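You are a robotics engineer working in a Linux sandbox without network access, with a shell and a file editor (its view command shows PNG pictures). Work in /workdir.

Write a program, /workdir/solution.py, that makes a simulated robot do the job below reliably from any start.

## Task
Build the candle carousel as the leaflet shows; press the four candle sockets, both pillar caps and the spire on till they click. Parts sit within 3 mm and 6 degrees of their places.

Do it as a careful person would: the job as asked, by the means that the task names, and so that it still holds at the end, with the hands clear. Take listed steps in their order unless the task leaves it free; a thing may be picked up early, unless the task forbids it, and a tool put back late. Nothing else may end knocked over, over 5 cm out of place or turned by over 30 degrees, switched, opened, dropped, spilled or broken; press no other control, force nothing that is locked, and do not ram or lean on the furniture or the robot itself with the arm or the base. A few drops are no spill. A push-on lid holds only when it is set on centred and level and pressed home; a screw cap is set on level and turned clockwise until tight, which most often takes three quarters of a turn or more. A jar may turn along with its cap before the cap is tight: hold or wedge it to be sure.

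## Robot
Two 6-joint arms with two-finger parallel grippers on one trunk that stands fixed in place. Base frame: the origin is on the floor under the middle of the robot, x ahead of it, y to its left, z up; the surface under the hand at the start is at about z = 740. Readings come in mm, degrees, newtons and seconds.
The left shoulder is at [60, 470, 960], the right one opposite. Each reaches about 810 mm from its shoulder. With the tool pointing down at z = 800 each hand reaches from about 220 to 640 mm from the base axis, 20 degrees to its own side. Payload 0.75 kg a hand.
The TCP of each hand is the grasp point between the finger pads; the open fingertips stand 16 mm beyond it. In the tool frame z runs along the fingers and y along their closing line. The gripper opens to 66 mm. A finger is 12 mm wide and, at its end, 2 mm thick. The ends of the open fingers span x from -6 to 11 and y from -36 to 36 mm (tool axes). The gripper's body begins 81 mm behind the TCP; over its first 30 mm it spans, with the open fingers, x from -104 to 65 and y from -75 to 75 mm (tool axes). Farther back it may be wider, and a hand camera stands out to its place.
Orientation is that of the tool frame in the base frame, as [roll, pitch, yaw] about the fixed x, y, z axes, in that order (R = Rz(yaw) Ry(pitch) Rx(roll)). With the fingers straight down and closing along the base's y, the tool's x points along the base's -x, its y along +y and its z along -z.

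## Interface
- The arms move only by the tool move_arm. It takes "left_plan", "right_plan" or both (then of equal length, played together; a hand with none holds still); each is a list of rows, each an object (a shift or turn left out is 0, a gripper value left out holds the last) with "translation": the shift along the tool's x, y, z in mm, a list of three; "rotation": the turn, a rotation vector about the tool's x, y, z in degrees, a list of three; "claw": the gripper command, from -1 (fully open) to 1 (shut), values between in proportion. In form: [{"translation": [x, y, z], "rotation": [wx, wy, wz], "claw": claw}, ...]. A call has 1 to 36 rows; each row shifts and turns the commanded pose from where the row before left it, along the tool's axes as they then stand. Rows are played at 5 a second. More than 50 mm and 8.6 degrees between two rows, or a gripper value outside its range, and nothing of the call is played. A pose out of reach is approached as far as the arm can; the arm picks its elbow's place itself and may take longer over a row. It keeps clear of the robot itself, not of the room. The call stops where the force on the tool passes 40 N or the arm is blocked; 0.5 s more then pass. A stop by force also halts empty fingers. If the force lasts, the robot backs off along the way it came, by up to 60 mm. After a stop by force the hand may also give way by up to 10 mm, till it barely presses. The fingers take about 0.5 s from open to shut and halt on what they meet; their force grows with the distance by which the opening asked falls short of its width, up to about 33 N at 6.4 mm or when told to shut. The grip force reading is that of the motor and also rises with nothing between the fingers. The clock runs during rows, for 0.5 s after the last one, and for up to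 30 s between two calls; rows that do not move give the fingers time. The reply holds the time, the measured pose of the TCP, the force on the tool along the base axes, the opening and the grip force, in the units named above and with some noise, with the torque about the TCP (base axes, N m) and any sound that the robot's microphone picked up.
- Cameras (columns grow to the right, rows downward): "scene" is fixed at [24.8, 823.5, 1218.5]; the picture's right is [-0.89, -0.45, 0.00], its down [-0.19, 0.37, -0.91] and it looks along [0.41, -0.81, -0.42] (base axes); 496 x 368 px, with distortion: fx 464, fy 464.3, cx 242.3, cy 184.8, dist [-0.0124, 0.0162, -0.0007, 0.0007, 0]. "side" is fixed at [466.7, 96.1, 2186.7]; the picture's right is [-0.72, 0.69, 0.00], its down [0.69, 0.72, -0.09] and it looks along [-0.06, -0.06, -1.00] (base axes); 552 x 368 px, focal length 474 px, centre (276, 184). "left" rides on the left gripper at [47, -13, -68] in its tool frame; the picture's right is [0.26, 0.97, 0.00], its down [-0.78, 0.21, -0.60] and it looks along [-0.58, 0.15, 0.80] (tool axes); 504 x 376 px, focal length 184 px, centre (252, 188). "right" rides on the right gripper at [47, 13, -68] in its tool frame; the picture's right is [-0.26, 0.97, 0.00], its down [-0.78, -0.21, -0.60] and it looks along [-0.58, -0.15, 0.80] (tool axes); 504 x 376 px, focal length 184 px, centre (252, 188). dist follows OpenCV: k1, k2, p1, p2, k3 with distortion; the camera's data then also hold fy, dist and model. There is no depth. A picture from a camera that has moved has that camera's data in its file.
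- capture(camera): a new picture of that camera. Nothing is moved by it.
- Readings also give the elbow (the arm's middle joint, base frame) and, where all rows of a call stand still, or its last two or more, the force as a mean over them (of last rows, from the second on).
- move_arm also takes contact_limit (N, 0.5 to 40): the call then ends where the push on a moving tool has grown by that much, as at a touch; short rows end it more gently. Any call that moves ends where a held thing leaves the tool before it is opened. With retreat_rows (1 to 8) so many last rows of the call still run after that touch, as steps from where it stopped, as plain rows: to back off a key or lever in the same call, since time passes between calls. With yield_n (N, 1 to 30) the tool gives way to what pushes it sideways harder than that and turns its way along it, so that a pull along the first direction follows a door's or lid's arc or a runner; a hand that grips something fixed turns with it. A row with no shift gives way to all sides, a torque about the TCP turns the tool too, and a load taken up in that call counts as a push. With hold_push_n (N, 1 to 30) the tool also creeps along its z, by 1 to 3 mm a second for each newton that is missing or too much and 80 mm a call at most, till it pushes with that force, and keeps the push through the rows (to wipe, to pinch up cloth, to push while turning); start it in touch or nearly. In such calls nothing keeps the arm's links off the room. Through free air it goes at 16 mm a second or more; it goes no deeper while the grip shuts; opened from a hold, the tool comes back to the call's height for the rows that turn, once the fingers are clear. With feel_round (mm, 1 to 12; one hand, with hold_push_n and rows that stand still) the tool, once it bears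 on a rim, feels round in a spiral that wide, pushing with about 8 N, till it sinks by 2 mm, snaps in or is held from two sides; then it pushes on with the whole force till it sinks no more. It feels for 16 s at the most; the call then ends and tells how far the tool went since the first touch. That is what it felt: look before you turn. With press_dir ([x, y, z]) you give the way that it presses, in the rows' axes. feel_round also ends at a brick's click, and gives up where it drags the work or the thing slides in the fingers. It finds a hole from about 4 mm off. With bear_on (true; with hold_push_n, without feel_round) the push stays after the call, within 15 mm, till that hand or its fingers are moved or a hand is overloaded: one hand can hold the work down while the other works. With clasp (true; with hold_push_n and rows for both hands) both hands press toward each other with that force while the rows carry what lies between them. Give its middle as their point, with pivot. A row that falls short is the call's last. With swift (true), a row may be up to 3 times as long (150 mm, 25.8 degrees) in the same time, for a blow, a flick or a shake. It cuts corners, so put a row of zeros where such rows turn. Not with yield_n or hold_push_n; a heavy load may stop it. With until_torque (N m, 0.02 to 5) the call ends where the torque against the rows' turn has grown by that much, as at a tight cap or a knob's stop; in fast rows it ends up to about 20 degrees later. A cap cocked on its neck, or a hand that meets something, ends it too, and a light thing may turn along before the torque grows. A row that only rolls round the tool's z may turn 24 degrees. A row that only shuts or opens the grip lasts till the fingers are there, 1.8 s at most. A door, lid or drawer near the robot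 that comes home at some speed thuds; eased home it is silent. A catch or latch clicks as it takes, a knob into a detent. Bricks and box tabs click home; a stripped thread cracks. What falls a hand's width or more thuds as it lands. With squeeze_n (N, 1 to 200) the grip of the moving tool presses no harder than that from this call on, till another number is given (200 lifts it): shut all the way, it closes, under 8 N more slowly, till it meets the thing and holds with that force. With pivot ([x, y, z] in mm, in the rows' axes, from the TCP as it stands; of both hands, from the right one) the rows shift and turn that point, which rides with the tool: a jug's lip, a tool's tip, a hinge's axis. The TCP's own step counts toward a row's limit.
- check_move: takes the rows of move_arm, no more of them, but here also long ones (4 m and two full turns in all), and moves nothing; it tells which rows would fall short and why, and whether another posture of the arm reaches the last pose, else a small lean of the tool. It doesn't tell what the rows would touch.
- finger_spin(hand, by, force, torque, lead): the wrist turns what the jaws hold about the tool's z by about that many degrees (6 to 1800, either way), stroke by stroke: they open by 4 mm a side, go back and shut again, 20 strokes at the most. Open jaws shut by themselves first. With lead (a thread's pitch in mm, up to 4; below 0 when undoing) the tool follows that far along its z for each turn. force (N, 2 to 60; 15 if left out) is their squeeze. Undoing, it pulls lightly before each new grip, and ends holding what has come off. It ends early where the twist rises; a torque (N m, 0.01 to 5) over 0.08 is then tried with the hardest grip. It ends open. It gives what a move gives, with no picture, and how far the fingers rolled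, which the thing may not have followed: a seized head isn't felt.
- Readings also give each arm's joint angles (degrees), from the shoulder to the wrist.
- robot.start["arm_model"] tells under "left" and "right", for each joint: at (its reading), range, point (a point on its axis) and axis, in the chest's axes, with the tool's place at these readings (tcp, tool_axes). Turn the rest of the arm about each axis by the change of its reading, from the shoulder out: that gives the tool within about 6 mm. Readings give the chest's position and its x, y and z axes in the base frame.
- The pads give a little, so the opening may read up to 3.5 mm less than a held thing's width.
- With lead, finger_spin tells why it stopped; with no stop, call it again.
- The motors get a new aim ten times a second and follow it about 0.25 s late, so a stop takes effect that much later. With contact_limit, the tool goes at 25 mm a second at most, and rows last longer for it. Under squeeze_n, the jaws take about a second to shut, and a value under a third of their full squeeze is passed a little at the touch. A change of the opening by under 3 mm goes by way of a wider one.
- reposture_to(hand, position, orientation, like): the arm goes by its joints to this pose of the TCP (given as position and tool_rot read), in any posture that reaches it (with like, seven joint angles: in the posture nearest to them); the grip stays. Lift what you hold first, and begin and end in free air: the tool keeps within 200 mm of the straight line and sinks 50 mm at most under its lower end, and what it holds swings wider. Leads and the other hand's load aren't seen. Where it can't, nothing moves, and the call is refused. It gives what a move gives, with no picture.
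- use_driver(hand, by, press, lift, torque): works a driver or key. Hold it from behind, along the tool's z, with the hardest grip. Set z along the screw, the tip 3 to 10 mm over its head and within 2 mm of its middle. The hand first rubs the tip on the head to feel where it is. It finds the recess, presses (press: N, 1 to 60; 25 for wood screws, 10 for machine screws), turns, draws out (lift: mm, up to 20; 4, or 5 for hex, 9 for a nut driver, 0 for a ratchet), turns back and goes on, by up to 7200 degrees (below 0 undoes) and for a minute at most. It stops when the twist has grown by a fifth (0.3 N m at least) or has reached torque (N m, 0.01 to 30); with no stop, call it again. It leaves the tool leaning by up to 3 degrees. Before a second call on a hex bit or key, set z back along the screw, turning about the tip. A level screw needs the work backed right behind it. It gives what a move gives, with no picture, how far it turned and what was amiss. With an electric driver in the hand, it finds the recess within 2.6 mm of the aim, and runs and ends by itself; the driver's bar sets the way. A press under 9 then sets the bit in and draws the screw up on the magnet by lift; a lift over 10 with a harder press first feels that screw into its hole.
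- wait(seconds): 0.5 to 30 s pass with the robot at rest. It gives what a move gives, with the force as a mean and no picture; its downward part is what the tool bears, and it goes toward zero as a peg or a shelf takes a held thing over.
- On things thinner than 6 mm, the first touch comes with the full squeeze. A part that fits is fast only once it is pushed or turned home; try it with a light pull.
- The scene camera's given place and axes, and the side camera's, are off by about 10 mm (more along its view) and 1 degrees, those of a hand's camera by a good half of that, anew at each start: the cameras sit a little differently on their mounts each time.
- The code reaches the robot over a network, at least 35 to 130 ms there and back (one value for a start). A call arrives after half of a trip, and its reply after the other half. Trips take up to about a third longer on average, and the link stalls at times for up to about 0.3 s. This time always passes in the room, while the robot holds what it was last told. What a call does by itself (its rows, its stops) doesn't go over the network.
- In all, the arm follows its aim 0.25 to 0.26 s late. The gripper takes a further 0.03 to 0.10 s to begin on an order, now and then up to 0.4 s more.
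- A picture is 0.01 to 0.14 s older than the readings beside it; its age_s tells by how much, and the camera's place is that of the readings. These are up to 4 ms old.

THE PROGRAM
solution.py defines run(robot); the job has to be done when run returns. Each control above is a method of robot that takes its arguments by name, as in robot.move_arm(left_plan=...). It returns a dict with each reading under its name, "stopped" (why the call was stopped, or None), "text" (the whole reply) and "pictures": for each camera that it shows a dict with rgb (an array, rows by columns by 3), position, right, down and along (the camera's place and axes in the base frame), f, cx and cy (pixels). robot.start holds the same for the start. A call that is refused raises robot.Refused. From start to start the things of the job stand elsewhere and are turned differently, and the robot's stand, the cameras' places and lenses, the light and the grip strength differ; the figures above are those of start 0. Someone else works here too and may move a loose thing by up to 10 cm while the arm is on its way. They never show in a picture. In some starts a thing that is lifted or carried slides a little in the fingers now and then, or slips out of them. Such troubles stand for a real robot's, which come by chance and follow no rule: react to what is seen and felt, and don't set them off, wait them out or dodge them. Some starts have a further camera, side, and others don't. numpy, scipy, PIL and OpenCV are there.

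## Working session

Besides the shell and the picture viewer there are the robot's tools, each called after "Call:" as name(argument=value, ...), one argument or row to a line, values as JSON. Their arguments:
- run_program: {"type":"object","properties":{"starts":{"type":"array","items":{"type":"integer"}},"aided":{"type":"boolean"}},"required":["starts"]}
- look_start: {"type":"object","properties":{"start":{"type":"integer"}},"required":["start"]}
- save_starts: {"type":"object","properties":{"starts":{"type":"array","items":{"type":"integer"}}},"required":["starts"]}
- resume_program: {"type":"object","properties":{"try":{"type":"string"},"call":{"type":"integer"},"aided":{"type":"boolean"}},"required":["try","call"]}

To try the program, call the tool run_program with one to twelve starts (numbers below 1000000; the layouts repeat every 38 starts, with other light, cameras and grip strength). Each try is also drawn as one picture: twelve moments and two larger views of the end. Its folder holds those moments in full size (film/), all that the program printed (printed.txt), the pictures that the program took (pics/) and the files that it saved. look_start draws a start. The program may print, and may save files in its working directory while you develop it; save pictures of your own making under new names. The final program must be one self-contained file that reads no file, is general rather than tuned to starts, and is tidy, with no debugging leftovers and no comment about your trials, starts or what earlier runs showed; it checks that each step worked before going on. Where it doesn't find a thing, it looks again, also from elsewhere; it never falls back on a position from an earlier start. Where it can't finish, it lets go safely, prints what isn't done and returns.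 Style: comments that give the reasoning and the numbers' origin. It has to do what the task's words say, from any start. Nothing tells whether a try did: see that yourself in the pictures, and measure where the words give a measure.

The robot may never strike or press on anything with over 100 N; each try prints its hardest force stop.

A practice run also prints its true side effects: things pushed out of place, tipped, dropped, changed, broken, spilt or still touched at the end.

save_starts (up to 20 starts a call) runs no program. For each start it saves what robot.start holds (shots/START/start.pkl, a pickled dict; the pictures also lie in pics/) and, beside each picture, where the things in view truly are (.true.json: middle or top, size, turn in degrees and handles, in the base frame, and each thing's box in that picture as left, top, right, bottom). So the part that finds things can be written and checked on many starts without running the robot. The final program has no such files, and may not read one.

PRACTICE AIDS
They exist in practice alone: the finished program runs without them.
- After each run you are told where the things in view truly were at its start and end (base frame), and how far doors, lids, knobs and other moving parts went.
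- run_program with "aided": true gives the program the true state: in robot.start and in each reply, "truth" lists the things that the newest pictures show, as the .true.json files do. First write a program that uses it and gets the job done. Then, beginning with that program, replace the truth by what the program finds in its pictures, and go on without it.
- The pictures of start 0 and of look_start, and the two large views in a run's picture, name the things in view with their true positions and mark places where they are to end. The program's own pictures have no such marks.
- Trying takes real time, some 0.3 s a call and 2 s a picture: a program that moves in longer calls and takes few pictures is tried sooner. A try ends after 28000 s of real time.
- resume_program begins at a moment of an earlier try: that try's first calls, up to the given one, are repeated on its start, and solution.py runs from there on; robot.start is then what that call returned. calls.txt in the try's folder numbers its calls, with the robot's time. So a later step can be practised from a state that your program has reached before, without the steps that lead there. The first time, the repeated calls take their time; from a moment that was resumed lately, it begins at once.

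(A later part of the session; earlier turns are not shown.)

```bash
cd /workdir && cat src/p6_planning.py src/p7_bench.py
```

```text
# ---------------------------------------------------------------------------
# Planning: how far a posture keeps from everything, which postures suit a job,
# and by which way the arm gets there.
# ---------------------------------------------------------------------------
# Roughly how many mm some part of the hand travels for a radian of each joint.
JOINT_LEVERS = np.array([600, 550, 400, 150, 220, 110])
# The spindle in its rack is the tallest thing on the table.
ABOVE_EVERYTHING = TABLE + 200
# Within this the robot's guard against meeting its own body cuts moves short.
TRUNK = solid(box_corners((-200, 160), (-340, 340), (0, 1400)))


def forearm_points(frames):
    elbow, wrist = origin(frames[2]), origin(frames[3])
    return np.stack([wrist + share * (elbow - wrist) for share in np.linspace(0.1, 1, 8)], -2)


def strain(q):
    """A cost for postures near a joint's limit or with the wrist rolled far round."""
    room = np.minimum(q - JOINT_LOW, JOINT_HIGH - q)
    cost = (np.array([12, 12, 24, 12, 15, 12]) * DEG / (room.clip(0) + 6 * DEG)) ** 2
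    return np.where(room.min(-1) > 0, cost.sum(-1) + 0.25 * q[..., 3] ** 2 + 0.3 * q[..., 5] ** 2, np.inf)


class Space:
    """The room as one arm has to respect it, for one opening and one load.

    rival is the other arm, load is (shape, its pose in the tool).
    The very ends of the fingers are left out: they are meant to come close to what is below.
    """

    def __init__(self, side, opening, things, rival=None, load=None, floor=TABLE):
        self.side, self.floor = side, floor
        self.solids, self.probes = hand_shape(side, round(opening), 8)[0], hand_shape(side, round(opening), 2)[1]
        if load:
            self.solids = np.r_[self.solids, load[0].bulk @ inverse(load[1])]
            self.probes = np.r_[self.probes, carry(load[1], load[0].skin[::3])]
        self.points = np.concatenate([np.zeros((0, 3))] + [thing.skin for thing in things])
        self.broad = np.concatenate([[TRUNK, solid(box_corners((0, 2000), (-2000, 2000), (0, floor)))]]
                                    + [thing.shape.broad @ inverse(thing.pose) for thing in things])
        if rival:
            frames = joint_frames(rival.side, rival.q)
            solids, points = hand_shape(rival.side, round(rival.opening))
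            # The other arm counts as 12 mm bigger all round, as both arms are off a little.
            cube = box_corners(*[(-1, 1)] * 3)
            self.points = np.r_[self.points, carry(frames[-1], points + 12 * unit(points - [0, 0, -100])),
                                (forearm_points(frames)[:, None] + 35 * cube).reshape(-1, 3)]
            self.broad = np.r_[self.broad, (solids - [0, 0, 0, 12]) @ inverse(frames[-1])]

    def clearance(self, q, far=45):
        """The least distance (mm, up to far) from anything, for each of a list of postures."""
        frames = joint_frames(self.side, q)
        low, high = self.probes.min(0) - far, self.probes.max(0) + far
        gaps = []
        for tool, forearm in zip(frames[-1], forearm_points(frames)):
            local = (self.points - origin(tool)) @ tool[:3, :3]
            local = local[((local > low) & (local < high)).all(1)]
            tall = self.points[self.points[:, 2] > forearm[:, 2].min() - far - 35]
            gaps.append(min(distance_to(self.solids, local).min(initial=far),
                            distance_to(self.broad, carry(tool, self.probes)).min(),
                            cdist(tall, forearm).min(initial=far + 35) - 35))
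        return np.array(gaps)

    def best(self, poses, costs=0.0, rise=(0,), least=3, comfortable=10, judge=lambda pose: 0):
        """(cost, pose) of the best tool pose that can also be lifted by each height in rise.

        Poses are looked into in the order of their cheap costs, till none can win any more.
        """
        q = backward(self.side, lift(np.array(rise, float))[:, None] @ poses)
        costs = costs + strain(q).max(0)
        winner = np.inf, None
        for i in np.argsort(costs):
            if costs[i] >= winner[0]:
                break
            gap = self.clearance(q[:, i]).min()
            if gap > least:
                total = costs[i] + max((comfortable / gap) ** 3 - 0.6, 0)
                total += judge(poses[i]) if total < winner[0] else 0
                winner = min(winner, (total, poses[i]), key=lambda pair: pair[0])
        return winner

    def havens(self, q, extra):
        """Postures above and behind a given one, and so many extra ones anywhere around it."""
        pose = forward(self.side, q)
        back, inward = -pose[:3, 2], -heading(q[0])
        steps = [35 * UP, 80 * UP, 150 * UP, 230 * UP, 45 * back, 110 * back, 190 * back,
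                 70 * inward + 20 * UP, 60 * inward + 150 * UP, 130 * inward + 220 * UP]
        scattered = np.random.default_rng(0).normal([0, 0, 50, 0, 0, 0], [60, 60, 50, 0.2, 0.2, 0.3], (extra, 6))
        poses = np.r_[shift(steps) @ pose, nudged(pose, np.r_[scattered, np.zeros((1, 6))])[:extra]]
        postures = backward(self.side, poses)
        postures = postures[(joint_room(postures) > -5 * DEG) & (origin(poses)[:, 2] < TABLE + 380)]
        return postures[self.clearance(postures) > 4]

    def route(self, start, goal, extra=0):
        """Postures a few mm apart from start to goal, and the clearance of each.

        The cheapest chain of straight joint moves is taken, where nearness to things makes a
        move dear. Moves are only looked into once they are part of the cheapest chain.
        """
        nodes = np.r_[[start, goal], self.havens(start, extra), self.havens(goal, extra),
                      [np.r_[q[0], np.array([-5, 75, 0, 90, 0]) * DEG] for q in (start, goal)]]
        lengths = norm((nodes[:, None] - nodes) * JOINT_LEVERS)
        costs = (lengths + 30) * (1 - np.eye(len(nodes)))
        least = min(3 if extra else 8, self.clearance(nodes[:2]).min() - 1.5)
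        checked = {}
        while True:
            previous = dijkstra(costs, indices=1, return_predecessors=True)[1]
            if previous[0] < 0 and extra:
                raise Trouble(f"the {self.side} arm has no free way")
            if previous[0] < 0:
                return self.route(start, goal, 50)
            chain = [0]
            while chain[-1] != 1:
                chain.append(previous[chain[-1]])
            moves = list(zip(chain, chain[1:]))
            if all(move in checked for move in moves):
                return [np.concatenate(column) for column in zip(*(checked[move] for move in moves))]
            for a, b in set(moves) - set(checked):
                path = np.linspace(nodes[a], nodes[b], int(lengths[a, b] / 4) + 2)
                marks, gaps = [0], list(self.clearance(path[:1]))
                while marks[-1] < len(path) - 1 and gaps[-1] > least:
                    marks.append(min(marks[-1] + 1 + int(max(gaps[-1], 0) / 6), len(path) - 1))
                    gaps.extend(self.clearance(path[marks[-1:]]))
                gaps = np.interp(np.arange(len(path)), marks, gaps)
                checked[a, b], checked[b, a] = (path, gaps), (path[::-1], gaps[::-1])
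                dearness = np.mean(np.maximum(40 / gaps.clip(2), 1) ** 2.5) if gaps.min() > least else np.inf
                costs[a, b] = costs[b, a] = lengths[a, b] * dearness + 30


def paced(path, gaps):
    """Picks the rows of a path: short ones near things, where the arm must not cut corners."""
    along = np.r_[0, np.cumsum(norm(np.diff(path, axis=0) * JOINT_LEVERS))]
    limits = np.clip(0.9 * gaps, 6, 40)
    limits[[0, -1]] = 3
    # A stride grows or shrinks by about 6 mm a row, which keeps the soft joints from swinging.
    strides = np.sqrt((limits ** 2 + 12 * abs(along - along[:, None])).min(1))
    rows = np.r_[0, np.cumsum(np.diff(along) / strides[1:])]
    marks = np.linspace(0, rows[-1], int(rows[-1]) + 2)[1:]
    return np.array([np.interp(marks, rows, angles) for angles in path.T]).T


# ---------------------------------------------------------------------------
# The bench: both arms, the things known so far, and looking at them.
# ---------------------------------------------------------------------------
# Survey poses as (reach, bearing toward the middle, hand's yaw off that bearing, tilt).
# Together they show each spot within the arms' reach at least twice. The first is the rest.
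SURVEY = [(320, 0, 25, -8), (450, 3, 10, -8), (525, 12, 25, 5), (545, 38, -5, 8), (480, 57, -30, -5),
          (380, 32, 30, -10)]
SURVEY_HEIGHT = ABOVE_EVERYTHING + 60


def survey_pose(side, reach, inward, yaw, tilt):
    sign = -SIDES[side] * DEG
    place = shoulder(side) + reach * heading(sign * inward)
    return shift([*place[:2], SURVEY_HEIGHT]) @ hand_attitude(sign * (inward + yaw), tilt * DEG)


class Bench:
    def __init__(self, robot):
        self.robot = robot
        self.arms = []
        self.arms += [Arm(robot, side, self.arms) for side in SIDES]
        self.things = []
        self.floor = ABOVE_EVERYTHING  # hands stay above this; it drops once the things are known
        self.random = np.random.default_rng(0)
        self.base = self.calibration = self.depth = None

    def other(self, arm):
        return self.arms[1 - self.arms.index(arm)]

    def space(self, arm, opening=None, alone=False):
        """The room for an arm with what it holds; alone leaves the other arm out."""
        for holder in self.arms:
            if holder.held:
                holder.held.pose = holder.pose @ holder.grip
        return Space(arm.side, opening or arm.opening, [thing for thing in self.things if thing is not arm.held],
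                     None if alone else self.other(arm), arm.held and (arm.held.shape, arm.grip), self.floor)

    def travel(self, arm, pose, descent=0, first=True):
        """Goes to a tool pose, the last so many mm straight down so that the slack is taken up.

        If this arm comes first, the other one is sent to its rest when it is in the way.
        """
        above = lift(float(descent)) @ pose
        goal = backward(arm.side, above)
        path, gaps = self.space(arm, alone=first).route(arm.q, goal)
        if first and (self.space(arm).clearance(path[::-3]) < np.minimum(gaps[::-3] - 3, 15)).any():
            self.rest(self.other(arm))
            path, gaps = self.space(arm).route(arm.q, goal)
        arm.anchor()
        arm.follow([*paced(path, gaps), *arm.line_to(pose, 4, above)])
        TRACE("  travel", arm.side, origin(pose), "gap", gaps.min(), "miss", step_between(arm.pose, pose) * [1, 1, 1, 57, 57, 57])

    def rest(self, arm):
        pose = survey_pose(arm.side, *SURVEY[0])
        if norm(origin(arm.pose - pose)) > 20:
            self.travel(arm, pose, first=False)

    def picture(self, arm):
        reply = self.robot.capture(camera=arm.side)
        SNAP(self, arm, reply)
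        return View(arm, reply["pictures"][arm.side], self.arms)

    def viewpoint(self, arm, points, distance, wish, spare=0.0):
        """A free tool pose from which the camera has the points in sight.

        wish(eyes, postures) adds to the candidates' costs. What lies within spare mm before
        a point does not count as hiding it.
        """
        target, mount, other = points.mean(0), origin(camera_mount(arm.side, arm.errors)), self.other(arm)
        yaw, tilt, roll, ahead, aside = self.random.uniform(
            [-80, -15, -25, 0, -25], [80, 70, 25, 36, 25], (4000, 5)).T * DEG
        ranges = self.random.uniform(0.9, 2.2, 4000)
        attitudes = hand_attitude(bearing(target - shoulder(arm.side)) + yaw, tilt) @ turn(0, roll)
        eyes = target - distance * ranges[:, None] * (attitudes @ turn(1, -ahead) @ turn(0, aside))[:, :3, 2]
        poses = shift(eyes) @ attitudes @ shift(-mount)
        if not other.held and norm((origin(other.pose) - target)[:2]) < 220:
            self.rest(other)

        def blindness(pose):
            eye = carry(pose, mount)
            hands = np.r_[hand_shape(arm.side, FULL_OPENING)[0][:2] @ inverse(pose),
                          hand_shape(other.side, round(other.opening))[0] @ inverse(other.pose)]
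            spared = points + spare * unit(eye - points)
            blockers = in_the_way(self.things, eye, target, norm(points - target).max())
            return 8 * (hidden(eye, spared, hands, 3) | hidden(eye, spared, blockers)).mean()

        costs = 3 * (ranges - 1) ** 2 + wish(eyes, backward(arm.side, poses))
        space = self.space(arm, FULL_OPENING)
        _, pose = space.best(poses, costs, least=15, comfortable=25, judge=blindness)
        TRACE("  viewpoint", arm.side, pose is not None and norm(carry(pose, mount) - target), pose is not None and blindness(pose))
        if pose is None:
            raise Trouble(f"the {arm.side} hand has no place to look from")
        return pose

    def look_from(self, arm, pose):
        self.travel(arm, pose, first=not self.other(arm).held)
        if arm.opening < FULL_OPENING - 3:
            arm.set_opening(FULL_OPENING)
        return self.picture(arm)

    def survey(self):
        views = []
        for arm in self.arms:
            self.rest(arm)
        for arm in self.arms:
            self.rest(self.other(arm))
            views += [self.look_from(arm, survey_pose(arm.side, *entry)) for entry in SURVEY]
        return views

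    def look_around(self, place, count=2):
        """Pictures of the table around a place, from high up, by each free hand that gets there."""
        def sameness(eyes, _):
            earlier = [origin(view.pose) for view in views] + [place]
            return -cdist(eyes, earlier).min(1).clip(0, 200) / 50 - 6 * unit(eyes - place)[:, 2]

        place, views = np.r_[place[:2], TABLE], []
        points = place + np.r_[ring(100, 15, 8), ring(35, 15, 4)]
        for arm in self.arms:
            if not arm.held and norm((place - shoulder(arm.side))[:2]) < 800:
                with contextlib.suppress(Trouble):
                    for _ in range(count):
                        views.append(self.look_from(arm, self.viewpoint(arm, points, 300, sameness, 30)))
        return views

    def calibrate(self, arm, count, distance):
        """Looks at the base from postures unlike the earlier ones till count sightings are sound."""
        def sameness(_, postures):
            earlier = [view.reading for view in views + self.calibration.views(arm)] + [arm.reading]
            return -6 * cdist(postures[:, 1:], np.array(earlier)[:, 1:]).min(1).clip(0, 1.3)

        views = []
        while len(self.calibration.views(arm)) < count:
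            if len(views) > 2 * count:
                raise Trouble(f"the {arm.side} camera gets no clear pictures of the base")
            self.rest(self.other(arm))
            rim = carry(self.base.pose, ring(85, 20, 12))
            views.append(self.look_from(arm, self.viewpoint(arm, rim, distance, sameness)))
            self.calibration.add(views[-1], self.things)
        return views

    def stocked(self, pose, rack_shape, views):
        """A rack at a pose with all that belongs in it, and how well the views bear out the latter."""
        rack = Thing(rack_shape, pose)
        stock = [Thing(shape, pose @ slot, rack) for shape, slot in STOCK[rack_shape]]
        expected = np.array([origin(part.pose) for part in stock])
        scores = [search(part, best_views(part, views, stock + [rack], 3), stock + [rack],
                         [10, 10, 0, 0, 0, 0], (part.shape.symmetry or 0) / 2, count=300) for part in stock]
        # A board's upper and lower edges are easily confused, so the stock tells its place best.
        rack.pose = shift(np.median([origin(part.pose) for part in stock] - expected, axis=0)) @ pose
        return np.mean(scores), [rack] + stock

    def inventory(self, views):
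        """All things of the kit as the views show them, and the shapes that are still missing."""
        self.depth = table_depth(views)
        allowed, things, missing = IN_REACH & (self.depth > 0), [self.base], []
        boards = find(CANDLE_RACK, standing_attitudes(CANDLE_RACK), views, things, allowed, 4)
        for shape in STOCK:
            score, found = max((self.stocked(board.pose @ turn(2, yaw), shape, best_views(board, views, [], 6))
                                for _, board in boards[:3] for yaw in (0, np.pi)),
                               key=lambda pair: pair[0], default=(0, []))
            TRACE("  rack", shape.name, score)
            if score > LEAST_SCORE:
                things += found
            else:
                missing.append(shape)
        for shape, count in LOOSE_PARTS.items():
            found = find(shape, standing_attitudes(shape), views, things, allowed, count + 3)[:count]
            things += [thing for _, thing in found]
            missing += [shape] * (count - len(found))
        return things, missing

    def find_base(self, views):
        """Begins the calibration on the base; false if it is not seen. A tray may share its colour, not its holes."""
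        for pose, _ in candidates(BASE, standing_attitudes(BASE), views, IN_REACH, 4):
            self.base = Thing(BASE, pose)
            self.calibration = Calibration(self.arms, self.base)
            if sum(self.calibration.add(view) for view in views):
                return True
        return False

    def get_bearings(self):
        """Calibrates both arms and finds the kit, with further looks for whatever is missing."""
        self.things, self.floor = [], ABOVE_EVERYTHING
        views = self.survey()
        if not self.find_base(views):
            views += self.look_around(np.array([550.0, 0.0]))
            if not self.find_base(views):
                raise Trouble("the base is not to be seen")
        for arm in self.arms[::-1]:
            views += self.calibrate(arm, 6, 300)
        for view in views:
            view.recalibrate()
        things, missing = self.inventory(views)
        if missing:
            for place in box_corners((400, 580), (-350, 0, 350), [TABLE]):
                views += self.look_around(place, 1)
            things, missing = self.inventory(views)
        if missing:
            raise Trouble("not to be seen: " + ", ".join(shape.name for shape in missing))
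        self.things, self.floor = things, TABLE
        for arm in self.arms:
            with contextlib.suppress(Trouble):  # close sightings only refine the calibration
                self.calibrate(arm, 9, 180)
        for view in views:
            view.recalibrate()
        for thing in self.things[1:]:
            search(thing, best_views(thing, views, self.things), self.things, [4, 4, 1.5, 0, 0, 0], count=100)
```

```bash
cd /workdir && cat src/p2_arm.py; cat dev/lay.py; ls runs/029_start259
```

```text
# ---------------------------------------------------------------------------
# One arm. Its readings are off by a fixed angle in each joint, and each joint is
# a soft spring with dry friction, so all aims are worked out joint by joint.
# ---------------------------------------------------------------------------
# Joint springs in N mm per radian. They give the 0.15 N/mm sideways and 0.7 N/mm
# downwards with which the tool yields.
STIFFNESS = np.array([43, 265, 227, 78, 37, 10.4]) * 1000
# The share of the way to its aim that a joint at rest creeps during one call.
CREEP = np.array([0.2, 0.02, 0.25, 0.05, 0.3, 0.3])
# Each call lands about 0.55 mm off along each axis; these six shifts have that spread.
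SCATTER = 0.95 * np.r_[np.eye(3), -np.eye(3)]
# The ends of the shoulder's and the wrist pitch's ranges; the robot cuts a call short at an aim beyond.
HIGHEST_AIM = np.array([np.inf, 69.9, np.inf, np.inf, 125.9, np.inf]) * DEG
FULL_OPENING = 66
ROWS_PER_CALL = 36


class Trouble(Exception):
    """A step did not work out; the caller may look again and retry."""


class GiveUp(Exception):
    """The job cannot be finished."""


class Lost(Trouble):
    """A thing is not where it was thought to be."""

    def __init__(self, thing):
        super().__init__(f"the {thing.shape.name} is not where it was")
        self.thing = thing


def shoulder_load(q):
    return max(np.sin(q[1] + 0.2), -0.3)


def sag(q):
    """How far gravity takes each joint beyond its aim."""
    return np.array([0, 0.58 + 0.88 * shoulder_load(q), 0.45, 0, 0.1, 0]) * DEG


def slack(q):
    """How far friction lets each joint stay behind, either way."""
    return np.array([0.15, 0.58 + 0.48 * shoulder_load(q), 0.45, 0.17, 0.25, 0.17]) * DEG


class Arm:
    def __init__(self, robot, side, arms):
        self.robot, self.side, self.arms = robot, side, arms
        self.errors = np.zeros(12)  # six joint offsets, then the camera's shift and turn
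        self.way = np.ones(6)       # the direction in which each joint last moved
        self.bias = np.zeros(6)     # what sag() lacks in the present posture
        self.held = None
        self.grip = None            # pose of the held thing in the tool's frame
        self.clicked = False
        self.read(robot.start)
        self.aim = self.reading - sag(self.q)

    @property
    def q(self):
        return self.reading + self.errors[:6]

    @property
    def pose(self):
        return forward(self.side, self.q)

    @property
    def pull(self):
        """How far each joint would move on if it had no friction and touched nothing."""
        return self.aim + sag(self.q) + self.bias - self.reading

    def mirrored(self, angles):
        """The robot counts its three roll joints the other way round on the left."""
        return angles * np.where(np.array(JOINT_AXES) == 2, -SIDES[self.side], 1)

    def read(self, reply):
        """Takes over a reply. The tool's place refines the joint angles, rounded to 0.1 degree."""
        q = self.mirrored(np.delete(reply[self.side + "_joint angles"], 2) * DEG)
        rotation = Rotation.from_euler("xyz", reply[self.side + "_tool_rot"], degrees=True)
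        told = shift(reply[self.side + "_position"]) @ spin(rotation.as_rotvec())
        noise = np.r_[[0.08] * 3, [0.06 * DEG] * 3, [0.03 * DEG] * 6]
        slopes = np.r_[jacobian(self.side, q, origin(told)), np.eye(6)]
        misses = np.r_[step_between(forward(self.side, q), told), np.zeros(6)]
        self.reading = q + np.linalg.lstsq(slopes / noise[:, None], misses / noise, rcond=None)[0]
        self.opening, self.force = reply[self.side + "_grip_width"], norm(reply[self.side + "_force"])
        self.pinching = reply[self.side + "_grip_force"] > 5 and self.opening > 2.5  # no part is thinner

    def command(self, control, **arguments):
        """Calls one of the robot's controls. The idle arm is read too, since it creeps."""
        reply = control(**arguments)
        for arm in self.arms:
            arm.read(reply)
        for sound in re.findall(r"snap|click|pop", str(reply.get("heard"))):
            self.clicked = sound != "pop"  # a pop is a click that has come undone
        return reply

    def anchor(self):
        """Rows are relative, so this tells the robot our aim outright: stay where you are."""
        aim = self.reading - sag(self.q)
        pose = forward(self.side, aim)
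        with contextlib.suppress(self.robot.Refused):
            self.command(self.robot.reposture_to, hand=self.side, position=origin(pose).tolist(),
                         orientation=Rotation.from_matrix(pose[:3, :3]).as_euler("xyz", degrees=True).tolist(),
                         like=np.insert(self.mirrored(aim) / DEG, 2, 0).tolist())
            self.aim, self.bias = aim, np.zeros(6)

    def play(self, aims, openings=()):
        """Sends joint aims as rows, one each where the rows' size limits allow."""
        rows, marks = [], [self.aim]
        for aim in np.minimum(aims, HIGHEST_AIM):
            stride = step_between(forward(self.side, marks[-1]), forward(self.side, aim))
            count = int(max(norm(stride[:3]) / 44, norm(stride[3:]) / (7.5 * DEG))) + 1
            marks.extend(np.linspace(marks[-1], aim, count + 1)[1:])
        poses = forward(self.side, marks)
        for before, after in zip(poses, poses[1:]):
            step = step_between(np.eye(4), inverse(before) @ after)
            rows.append({"translation": step[:3].tolist(), "rotation": (step[3:] / DEG).tolist()})
        for row, width in zip(rows, openings):
            row["claw"] = float(np.clip(1 - 2 * width / FULL_OPENING, -1, 1))
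        for first in range(0, len(rows), ROWS_PER_CALL):
            plan = rows[first:first + ROWS_PER_CALL]
            stopped = self.command(self.robot.move_arm, **{self.side + "_plan": plan})["stopped"]
            self.aim = marks[first + len(plan)]
            # The hardest press winds a joint up by 7 degrees; more means that rows were cut short.
            if stopped or (abs(self.pull) > slack(self.q) + 8 * DEG).any():
                for arm in self.arms:  # a stop makes the robot aim both arms where they are
                    arm.aim = arm.reading
                    arm.anchor()
                raise Trouble(f"the {self.side} arm did not get there: {stopped or 'it fell short'}")

    def follow(self, path):
        """Moves through true joint angles, taking up each joint's slack where it reverses."""
        aims, last = [], self.q
        for q in path:
            moving = abs(q - last) > 0.04 * DEG
            self.way = np.where(moving, np.sign(q - last), self.way)
            last = np.where(moving, q, last)
            aims.append(q - self.errors[:6] - sag(q) + self.way * slack(q))
        self.play(aims + aims[-1:])
        self.bias += self.way * slack(self.q) - self.pull

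    def line_to(self, goal, stride, start=None):
        """Joint angles along a straight line, about stride mm apart, easing in and out."""
        start = self.pose if start is None else start
        step = step_between(start, goal)
        count = int((norm(step[:3]) + 150 * norm(step[3:])) / stride) + 2
        shares = (1 - np.cos(np.linspace(0, np.pi, count + 1)[1:])) / 2
        return backward(self.side, nudged(start, shares[:, None] * step))

    def set_opening(self, width, rows=1):
        """Moves the fingers alone, spread over so many rows."""
        self.play([self.aim] * (rows + 2), np.linspace(self.opening, width, rows + 1)[1:])

    def inch(self, point, target, free=True):
        """One small pure shift that, in free air, should bring a point of the tool to a target.

        A row that turns the tool lands a few tenths of a degree off, a pure shift does not.
        The shift is picked by predicting which joints it will carry out of their slack.
        """
        want, before, play = target - carry(self.pose, point), self.reading, slack(self.q)
        per_mm = inverse(jacobian(self.side, self.aim, origin(forward(self.side, self.aim))))[:, :3]
        effect = jacobian(self.side, self.q, carry(self.pose, point))[:3]
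        step = want
        for span in (10, 4, 1.6, 0.6, 0.2):
            steps = step + span * box_corners(*[np.linspace(-1, 1, 11)] * 3)
            pulls = self.pull + (steps[:, None] + SCATTER) @ per_mm.T
            misses = np.clip(CREEP * pulls, pulls - play, pulls + play) @ effect.T - want
            costs = (norm(misses * [1, 1, 0.5]) ** 2).mean(1) + (0.08 * norm(steps - want)) ** 2
            step = steps[costs.argmin()]
        shares = np.linspace(0, 1, int(norm(step) / 3) + 3)[1:, None]
        self.play(backward(self.side, shift(shares * step) @ forward(self.side, self.aim)))
        moved = abs(self.reading - before) > 0.06 * DEG + CREEP * play
        self.way = np.where(moved, np.sign(self.reading - before), self.way)
        if free:  # a joint that has moved is at one end of its slack, and no joint is beyond an end
            self.bias += 0.6 * (np.where(moved, self.way * play, self.pull.clip(-play, play)) - self.pull)
        TRACE("    inch", self.side, "want", want, "step", step, "miss", target - carry(self.pose, point))
        return target - carry(self.pose, point)

    def settle(self, point, target, tolerance):
        """Inches till a point of the tool is over its target and about level with it."""
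        miss = target - carry(self.pose, point)
        for widening in np.linspace(1, 1.8, 8):
            if norm(miss * [1, 1, 0.5]) < tolerance * widening:
                break
            miss = self.inch(point, target)
        return miss

    def winding(self, point, push):
        """How far the joints' aims have to lead for a point of the tool to push with a force vector."""
        return push @ jacobian(self.side, self.q, carry(self.pose, point))[:3] / STIFFNESS

    def press(self, point, force, track, sway):
        """Bears down by so many N more at a point of the tool, keeping it plumb under the pose track.

        Winding up each joint's spring, unlike a deeper aim, does not also bend the wrist.
        Then it sways out and in once by so many N, which frees a part that has cocked.
        """
        astray = self.q - backward(self.side, lift(origin(self.pose - track)[2]) @ track)
        sways = np.outer(sway * np.sin(np.linspace(0, 2 * np.pi, 9 if sway else 1)), heading(self.q[0]))
        aims = self.aim + self.winding(point, sways - force * UP) - 0.8 * astray
        self.play([(self.aim + aims[0]) / 2, *aims])

    def stir(self, point, force):
        """Bears down at a point of the tool with a push that swings twice round the vertical.

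        A part that friction holds on a hole's chamfer slides in once the push leans that way.
        The shoulder and the elbow keep their slack taken up; the light joints do the swinging.
        """
        play = slack(self.q) * [0, 1, 1, 0, 0, 0]
        pushes = force * (0.3 * heading(self.q[0] + np.linspace(np.pi, 5 * np.pi, 13)) - UP)
        aims = self.aim - self.pull + self.pull.clip(-play, play) + self.winding(point, pushes)
        self.play([(self.aim + aims[0]) / 2, *aims, (self.aim + aims[-1]) / 2, self.aim])

    def relax(self):
        """Takes all push off the joints without moving them."""
        self.bias = np.zeros(6)
        self.play(np.linspace(self.aim, self.aim - self.pull, 4)[1:])


_prepare = Builder.prepare; _LAID = []
def _laying(self):
    _prepare(self)
    if _LAID: return
    _LAID.append(1); self.prepared = True
    rng = np.random.default_rng(int(abs(self.things[-1].middle[:2]).sum() * 10))
    for shape in rng.permutation(np.array([TREE, CAP, SPIRE, BUSH, SOCKET, CANDLE, PILLAR, TURNTABLE], object))[:3]:
        part = [t for t in self.things if t.shape is shape][0]; was = part.pose
        ways = [w[0] for w in fallen_attitudes(shape) if 80 * DEG < lean(w[0]) < 115 * DEG]; way = ways[rng.integers(len(ways))]
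        ghosts = ghost_carousel(self.base.pose)
        spots = self.table_spots(shape, norm(GRID - part.middle) / 60 + ((self.reaches().min(0) - 450) / 110) ** 2, ghosts, 4)
        seats = [Seat([], s.mouth + origin(way)[2] * UP - shape.middle[2] * heading(y), 0, y, lean(way)) for s in spots for y in rng.uniform(0, 6.28, 5)]
        seats = [s for s in seats if not (cv2.dilate(taken_by([Thing(shape, s.poses()[0])]).astype(np.uint8), np.ones((7, 7))) & (taken_by([t for t in self.things if t is not part]) | (self.depth < 20))).any()]
        move = self.cheapest_move([part], seats)
        TRACE("LAY", shape.name, move.cost, lean(way) / DEG, move.seat and move.seat.mouth, move.seat and move.seat.yaw / DEG)
        if move.arm:
            self.carry_out(move); TRACE("LAID", origin(part.pose), lean(part.pose) / DEG)
            self.withdraw(); part.pose = was
            self.recover(Lost(part)); TRACE("REFOUND", origin(part.pose), lean(part.pose) / DEG, TRUTH(part), part.middle)
Builder.prepare = _laying
calls.txt
film
film.png
log.pkl
moves.pkl
pics
printed.txt
solution.py
state_1029.txt
state_1033.txt
state_319.txt
state_367.txt
state_418.txt
state_462.txt
state_505.txt
state_547.txt
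state_586.txt
state_618.txt
state_653.txt
state_685.txt
state_746.txt
state_782.txt
state_811.txt
state_82.txt
state_851.txt
state_896.txt
state_932.txt
state_969.txt
trace.txt
```

```bash
cd /workdir && grep -nE "LAY|LAID|REFOUND|TROUBLE|MOVE|STOP|stop|FOUND|ASIDE" runs/029_start259/trace.txt | cut -c1-220 | head -80
```

```text
125:ASIDE tree left cost 1.51 [328.1 81.0 740.1] [496.0 204.0 740.0]
145:ASIDE spire right cost 1.46 [385.5 -85.4 739.7] [544.0 -384.0 740.0]
164:ASIDE pillar cap right cost 1.58 [391.5 -42.5 739.0] [532.0 -476.0 740.0]
215:LAY candle 4.21 90.00 [465.1 435.6 746.4] 85.48
231:LAID [467.8 436.9 753.2] 89.75
233:TROUBLE the candle is not where it was
269:FOUND candle [467.0 439.2 746.5] 90.00 0.99
271:REFOUND [411.1 386.8 742.6] 0.00 truth [413.0, 335.0] z [744.0, 817.0] tilt 0 [411.1 386.8 779.1]
272:LAY pillar cap 3.94 90.00 [468.4 -513.9 749.9] 267.90
284:STOPPED 228 stopped in row 35 (right hand): the force on the tool passed its limit at 42 N (the readings are from after the stop); the commanded pose is now the measured one
285:TEXT 228 move_arm right joints allow a turn about the tool's z of: [130.0, -210.0] | stops so far: 1, the hardest at 42 N | stopped in row 35 (right hand): the force on the tool passed its limit at 42 N (the readings
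286:TEXT 229 reposture_to stops so far: 1, the hardest at 42 N
287:TEXT 230 reposture_to stops so far: 1, the hardest at 42 N
288:TROUBLE the right arm did not get there: stopped in row 35 (right hand): the force on the tool passed its limit at 42 N (the readings are from after the stop); the commanded pose is now the measured one
289:TEXT 231 reposture_to stops so far: 1, the hardest at 42 N
290:TEXT 232 move_arm left joints allow a turn about the tool's z of: [140.0, -200.0] | stops so far: 1, the hardest at 42 N
292:STOPPED 234 stopped in row 6 (right hand): the force on the tool passed its limit at 43 N (the readings are from after the stop); the commanded pose is now the measured one
293:TEXT 234 move_arm right joints allow a turn about the tool's z of: [130.0, -210.0] | stops so far: 2, the hardest at 43 N | stopped in row 6 (right hand): the force on the tool passed its limit at 43 N (the readings 
294:TROUBLE the right arm did not get there: stopped in row 6 (right hand): the force on the tool passed its limit at 43 N (the readings are from after the stop); the commanded pose is now the measured one
295:STOPPED 238 stopped in row 6 (right hand): the force on the tool passed its limit at 40 N (the readings are from after the stop); the commanded pose is now the measured one
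296:TEXT 238 move_arm right joints allow a turn about the tool's z of: [130.0, -210.0] | stops so far: 3, the hardest at 43 N | stopped in row 6 (right hand): the force on the tool passed its limit at 40 N (the readings 
297:TROUBLE the right arm did not get there: stopped in row 6 (right hand): the force on the tool passed its limit at 40 N (the readings are from after the stop); the commanded pose is now the measured one
298:TEXT 242 move_arm right joints allow a turn about the tool's z of: [300.0, -40.0] | stops so far: 3, the hardest at 43 N
299:TEXT 243 move_arm right joints allow a turn about the tool's z of: [310.0, -30.0] | stops so far: 3, the hardest at 43 N
301:TEXT 244 move_arm right joints allow a turn about the tool's z of: [310.0, -30.0] | stops so far: 3, the hardest at 43 N
308:LAID [392.3 -160.0 740.0] 0.00
310:TROUBLE the pillar cap is not where it was
375:FOUND pillar cap [392.2 -165.6 759.4] 166.91 0.93
377:REFOUND [532.8 -475.3 740.0] 0.00  [532.8 -475.3 750.1]
378:LAY pillar 4.17 90.00 [521.4 -345.3 747.9] 124.02
399:LAID [523.5 -343.7 748.7] 89.81
401:TROUBLE the pillar is not where it was
403:TEXT 306 move_arm left joints allow a turn about the tool's z of: [210.0, -130.0] | stops so far: 3, the hardest at 43 N
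407:TEXT 309 move_arm left joints allow a turn about the tool's z of: [220.0, -120.0] | stops so far: 3, the hardest at 43 N
441:FOUND pillar [523.2 -346.6 746.7] 90.00 1.07
443:REFOUND [592.1 -118.0 745.1] 0.20 truth [593.0, -170.0] z [744.0, 892.0] tilt 0 [592.4 -118.1 819.1]
445:MOVE candle socket left cost 3.75 tilt 30 [347.2 223.3 747.6] [469.0 -50.5 756.8] final
498:MOVE candle socket left cost 3.12 tilt 22 [349.7 280.1 748.2] [355.8 -63.0 756.0] final
554:MOVE candle socket left cost 2.65 tilt 12 [352.2 334.2 748.6] [453.9 65.3 756.8] final
599:MOVE candle socket left cost 2.51 tilt 0 [356.3 389.7 747.8] [341.0 51.2 756.1] final
644:MOVE bush right cost 1.74 tilt 12 [458.0 -157.0 737.9] [404.3 2.0 756.6] final
689:MOVE turntable right cost 1.12 tilt 22 [586.3 -264.2 747.4] [405.0 1.3 768.5] final
730:MOVE tree left cost 3.55 tilt 40 [604.1 213.3 740.2] [400.0 32.1 780.1] final
763:MOVE tree right cost 4.10 tilt 43 [708.7 -287.3 738.9] [434.5 -8.4 779.2] final
799:MOVE tree left cost 4.90 tilt 43 [496.3 200.7 740.9] [382.3 -18.9 780.6] final
831:MOVE pillar right cost 4.63 tilt 55 [523.0 -347.2 746.5] [476.4 9.2 756.4] final
896:MOVE pillar right cost 1.42 tilt 22 [589.8 -172.4 744.2] [333.1 -6.1 758.4] final
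935:MOVE candle left cost 3.93 tilt 46 [467.2 438.2 746.6] [340.0 140.0 740.0] relay
961:MOVE candle right cost 2.82 tilt 30 [340.1 139.8 740.0] [468.8 -48.6 777.0] final
1001:MOVE candle left cost 6.97 tilt 36 [404.9 220.3 743.1] [355.3 -61.5 777.1] final
1050:MOVE candle left cost 1.73 tilt 12 [406.9 274.8 741.3] [455.0 64.5 775.2] final
1089:MOVE candle left cost 1.86 tilt 12 [410.5 332.4 742.8] [341.7 51.0 774.1] final
1129:MOVE cross bar right cost 3.57 tilt 22 [407.2 -320.4 739.3] [404.0 1.2 891.5] final
1196:TROUBLE a pillar cap is out of reach
1200:TROUBLE a pillar cap is out of reach
1202:TROUBLE a pillar cap is out of reach
1204:TROUBLE a pillar cap is out of reach
```

View /workdir/runs/029_start259/film.png

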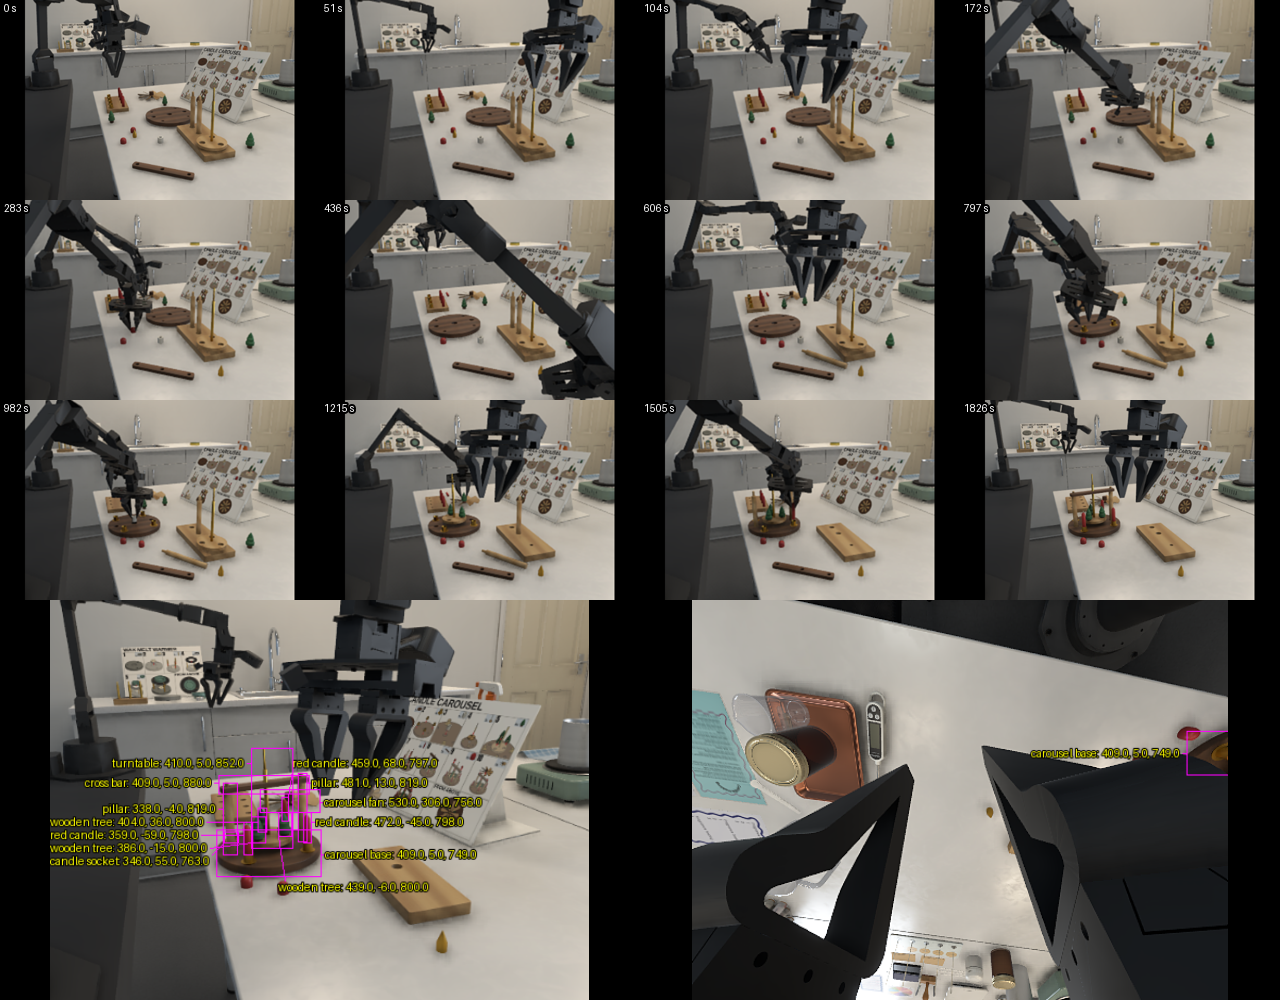

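```bash
cd /workdir && sed -n 272,310p runs/029_start259/trace.txt | cut -c1-250; sed -n 1190,1210p runs/029_start259/trace.txt | cut -c1-250; sed -n 225,245p runs/029_start259/calls.txt | cut -c1-250; cat lab.py
```

```text
LAY pillar cap 3.94 90.00 [468.4 -513.9 749.9] 267.90
  viewpoint right 148.24 0.00
  travel right [539.4 -524.6 798.2] gap 45.00 miss [-1.4 0.7 0.5 0.4 0.2 0.0]
  #37 right
   measure pillar cap 0.60 [-0.2 0.2 -1.5] 0.93
  travel right [531.8 -479.6 781.1] gap 17.56 miss [-2.2 1.8 0.2 0.4 0.4 -0.2]
  #38 right
   measure pillar cap 0.68 [0.1 0.2 0.0] 0.94
   measure pillar cap 0.71 [0.0 0.0 -0.0] 0.97
    inch right want [-1.9 2.2 -3.7] step [-6.5 3.5 -7.4] miss [1.5 -0.1 1.4]
    inch right want [1.5 -0.1 1.4] step [4.3 -1.5 3.3] miss [-0.9 0.2 0.4]
  shut 18.90 moved [0.9 0.1 -0.8]
STOPPED 228 stopped in row 35 (right hand): the force on the tool passed its limit at 42 N (the readings are from after the stop); the commanded pose is now the measured one
TEXT 228 move_arm right joints allow a turn about the tool's z of: [130.0, -210.0] | stops so far: 1, the hardest at 42 N | stopped in row 35 (right hand): the force on the tool passed its limit at 42 N (the readings are from after the stop); the com
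TEXT 229 reposture_to stops so far: 1, the hardest at 42 N
TEXT 230 reposture_to stops so far: 1, the hardest at 42 N
TROUBLE the right arm did not get there: stopped in row 35 (right hand): the force on the tool passed its limit at 42 N (the readings are from after the stop); the commanded pose is now the measured one
TEXT 231 reposture_to stops so far: 1, the hardest at 42 N
TEXT 232 move_arm left joints allow a turn about the tool's z of: [140.0, -200.0] | stops so far: 1, the hardest at 42 N
  travel left [380.0 470.0 1000.0] gap 45.00 miss [-0.6 0.8 -0.1 0.0 0.4 0.1]
STOPPED 234 stopped in row 6 (right hand): the force on the tool passed its limit at 43 N (the readings are from after the stop); the commanded pose is now the measured one
TEXT 234 move_arm right joints allow a turn about the tool's z of: [130.0, -210.0] | stops so far: 2, the hardest at 43 N | stopped in row 6 (right hand): the force on the tool passed its limit at 43 N (the readings are from after the stop); the comm
TROUBLE the right arm did not get there: stopped in row 6 (right hand): the force on the tool passed its limit at 43 N (the readings are from after the stop); the commanded pose is now the measured one
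STOPPED 238 stopped in row 6 (right hand): the force on the tool passed its limit at 40 N (the readings are from after the stop); the commanded pose is now the measured one
TEXT 238 move_arm right joints allow a turn about the tool's z of: [130.0, -210.0] | stops so far: 3, the hardest at 43 N | stopped in row 6 (right hand): the force on the tool passed its limit at 40 N (the readings are from after the stop); the comm
TROUBLE the right arm did not get there: stopped in row 6 (right hand): the force on the tool passed its limit at 40 N (the readings are from after the stop); the commanded pose is now the measured one
TEXT 242 move_arm right joints allow a turn about the tool's z of: [300.0, -40.0] | stops so far: 3, the hardest at 43 N
TEXT 243 move_arm right joints allow a turn about the tool's z of: [310.0, -30.0] | stops so far: 3, the hardest at 43 N
  travel right [394.1 -163.7 768.7] gap 17.00 miss [-2.5 -0.5 -0.3 0.1 0.6 -0.3]
TEXT 244 move_arm right joints allow a turn about the tool's z of: [310.0, -30.0] | stops so far: 3, the hardest at 43 N
    inch right want [-3.3 -0.7 -4.0] step [-7.4 -4.1 -7.6] miss [1.1 0.7 1.9]
    inch right want [1.1 0.7 -1.7] step [4.1 2.4 0.7] miss [-0.9 0.2 -0.3]
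    inch right want [-0.9 0.2 -2.0] step [-0.8 0.2 -2.5] miss [-0.5 0.5 0.2]
    inch right want [-0.5 0.5 -1.7] step [-2.5 -1.6 -4.0] miss [-0.7 -0.1 -1.7]
    inch right want [-0.7 -0.1 -3.4] step [3.0 1.2 0.4] miss [-0.6 -0.2 -3.4]
  lowered 0.32 of 0 [0.6 0.2 -0.3] False 6.92
LAID [392.3 -160.0 740.0] 0.00
  travel right [380.0 -470.0 1000.0] gap 13.50 miss [0.3 0.3 -0.8 -0.1 0.1 -0.1]
TROUBLE the pillar cap is not where it was
  #161 right
  #162 left
   carrier [-0.9 -0.5 0.3 -0.2 -0.0 -0.3] 0.85
   gauge 1.17 [87.0 73.9 90.2] off [0.2 0.5 -0.4] lean 1.54 None
PLACED cross bar [0.2 0.5 -0.4] 1.54 True truth [409.0, 5.0] z [875.0, 885.0] tilt 0
STATE 1029 t 1810.60 real 1636.47 cpu 92.17
TROUBLE a pillar cap is out of reach
  travel left [380.0 470.0 1000.0] gap 42.59 miss [0.1 -0.3 -0.7 -0.1 0.1 0.2]
  travel right [380.0 -470.0 1000.0] gap 13.59 miss [0.3 0.8 -0.2 -0.2 0.4 -0.1]
STATE 1033 t 1825.60 real 1651.53 cpu 92.80
TROUBLE a pillar cap is out of reach
STATE 1033 t 1825.60 real 1652.06 cpu 93.33
TROUBLE a pillar cap is out of reach
STATE 1033 t 1825.60 real 1652.58 cpu 93.85
TROUBLE a pillar cap is out of reach
STATE 1033 t 1825.60 real 1653.10 cpu 94.36
END 1033 t 1825.60 real 1653.62 cpu 94.88
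225 443.6 s move_arm
226 446.1 s move_arm
227 447.0 s reposture_to
228 454.4 s move_arm
229 455.2 s reposture_to
230 455.9 s reposture_to
231 456.7 s reposture_to
232 461.7 s move_arm
233 462.5 s reposture_to
234 464.1 s move_arm
235 464.8 s reposture_to
236 465.6 s reposture_to
237 466.4 s reposture_to
238 468.1 s move_arm
239 468.8 s reposture_to
240 469.6 s reposture_to
241 470.6 s reposture_to
242 478.4 s move_arm
243 481.5 s move_arm
244 483.1 s move_arm
245 484.2 s move_armcat: lab.py: No such file or directory
```

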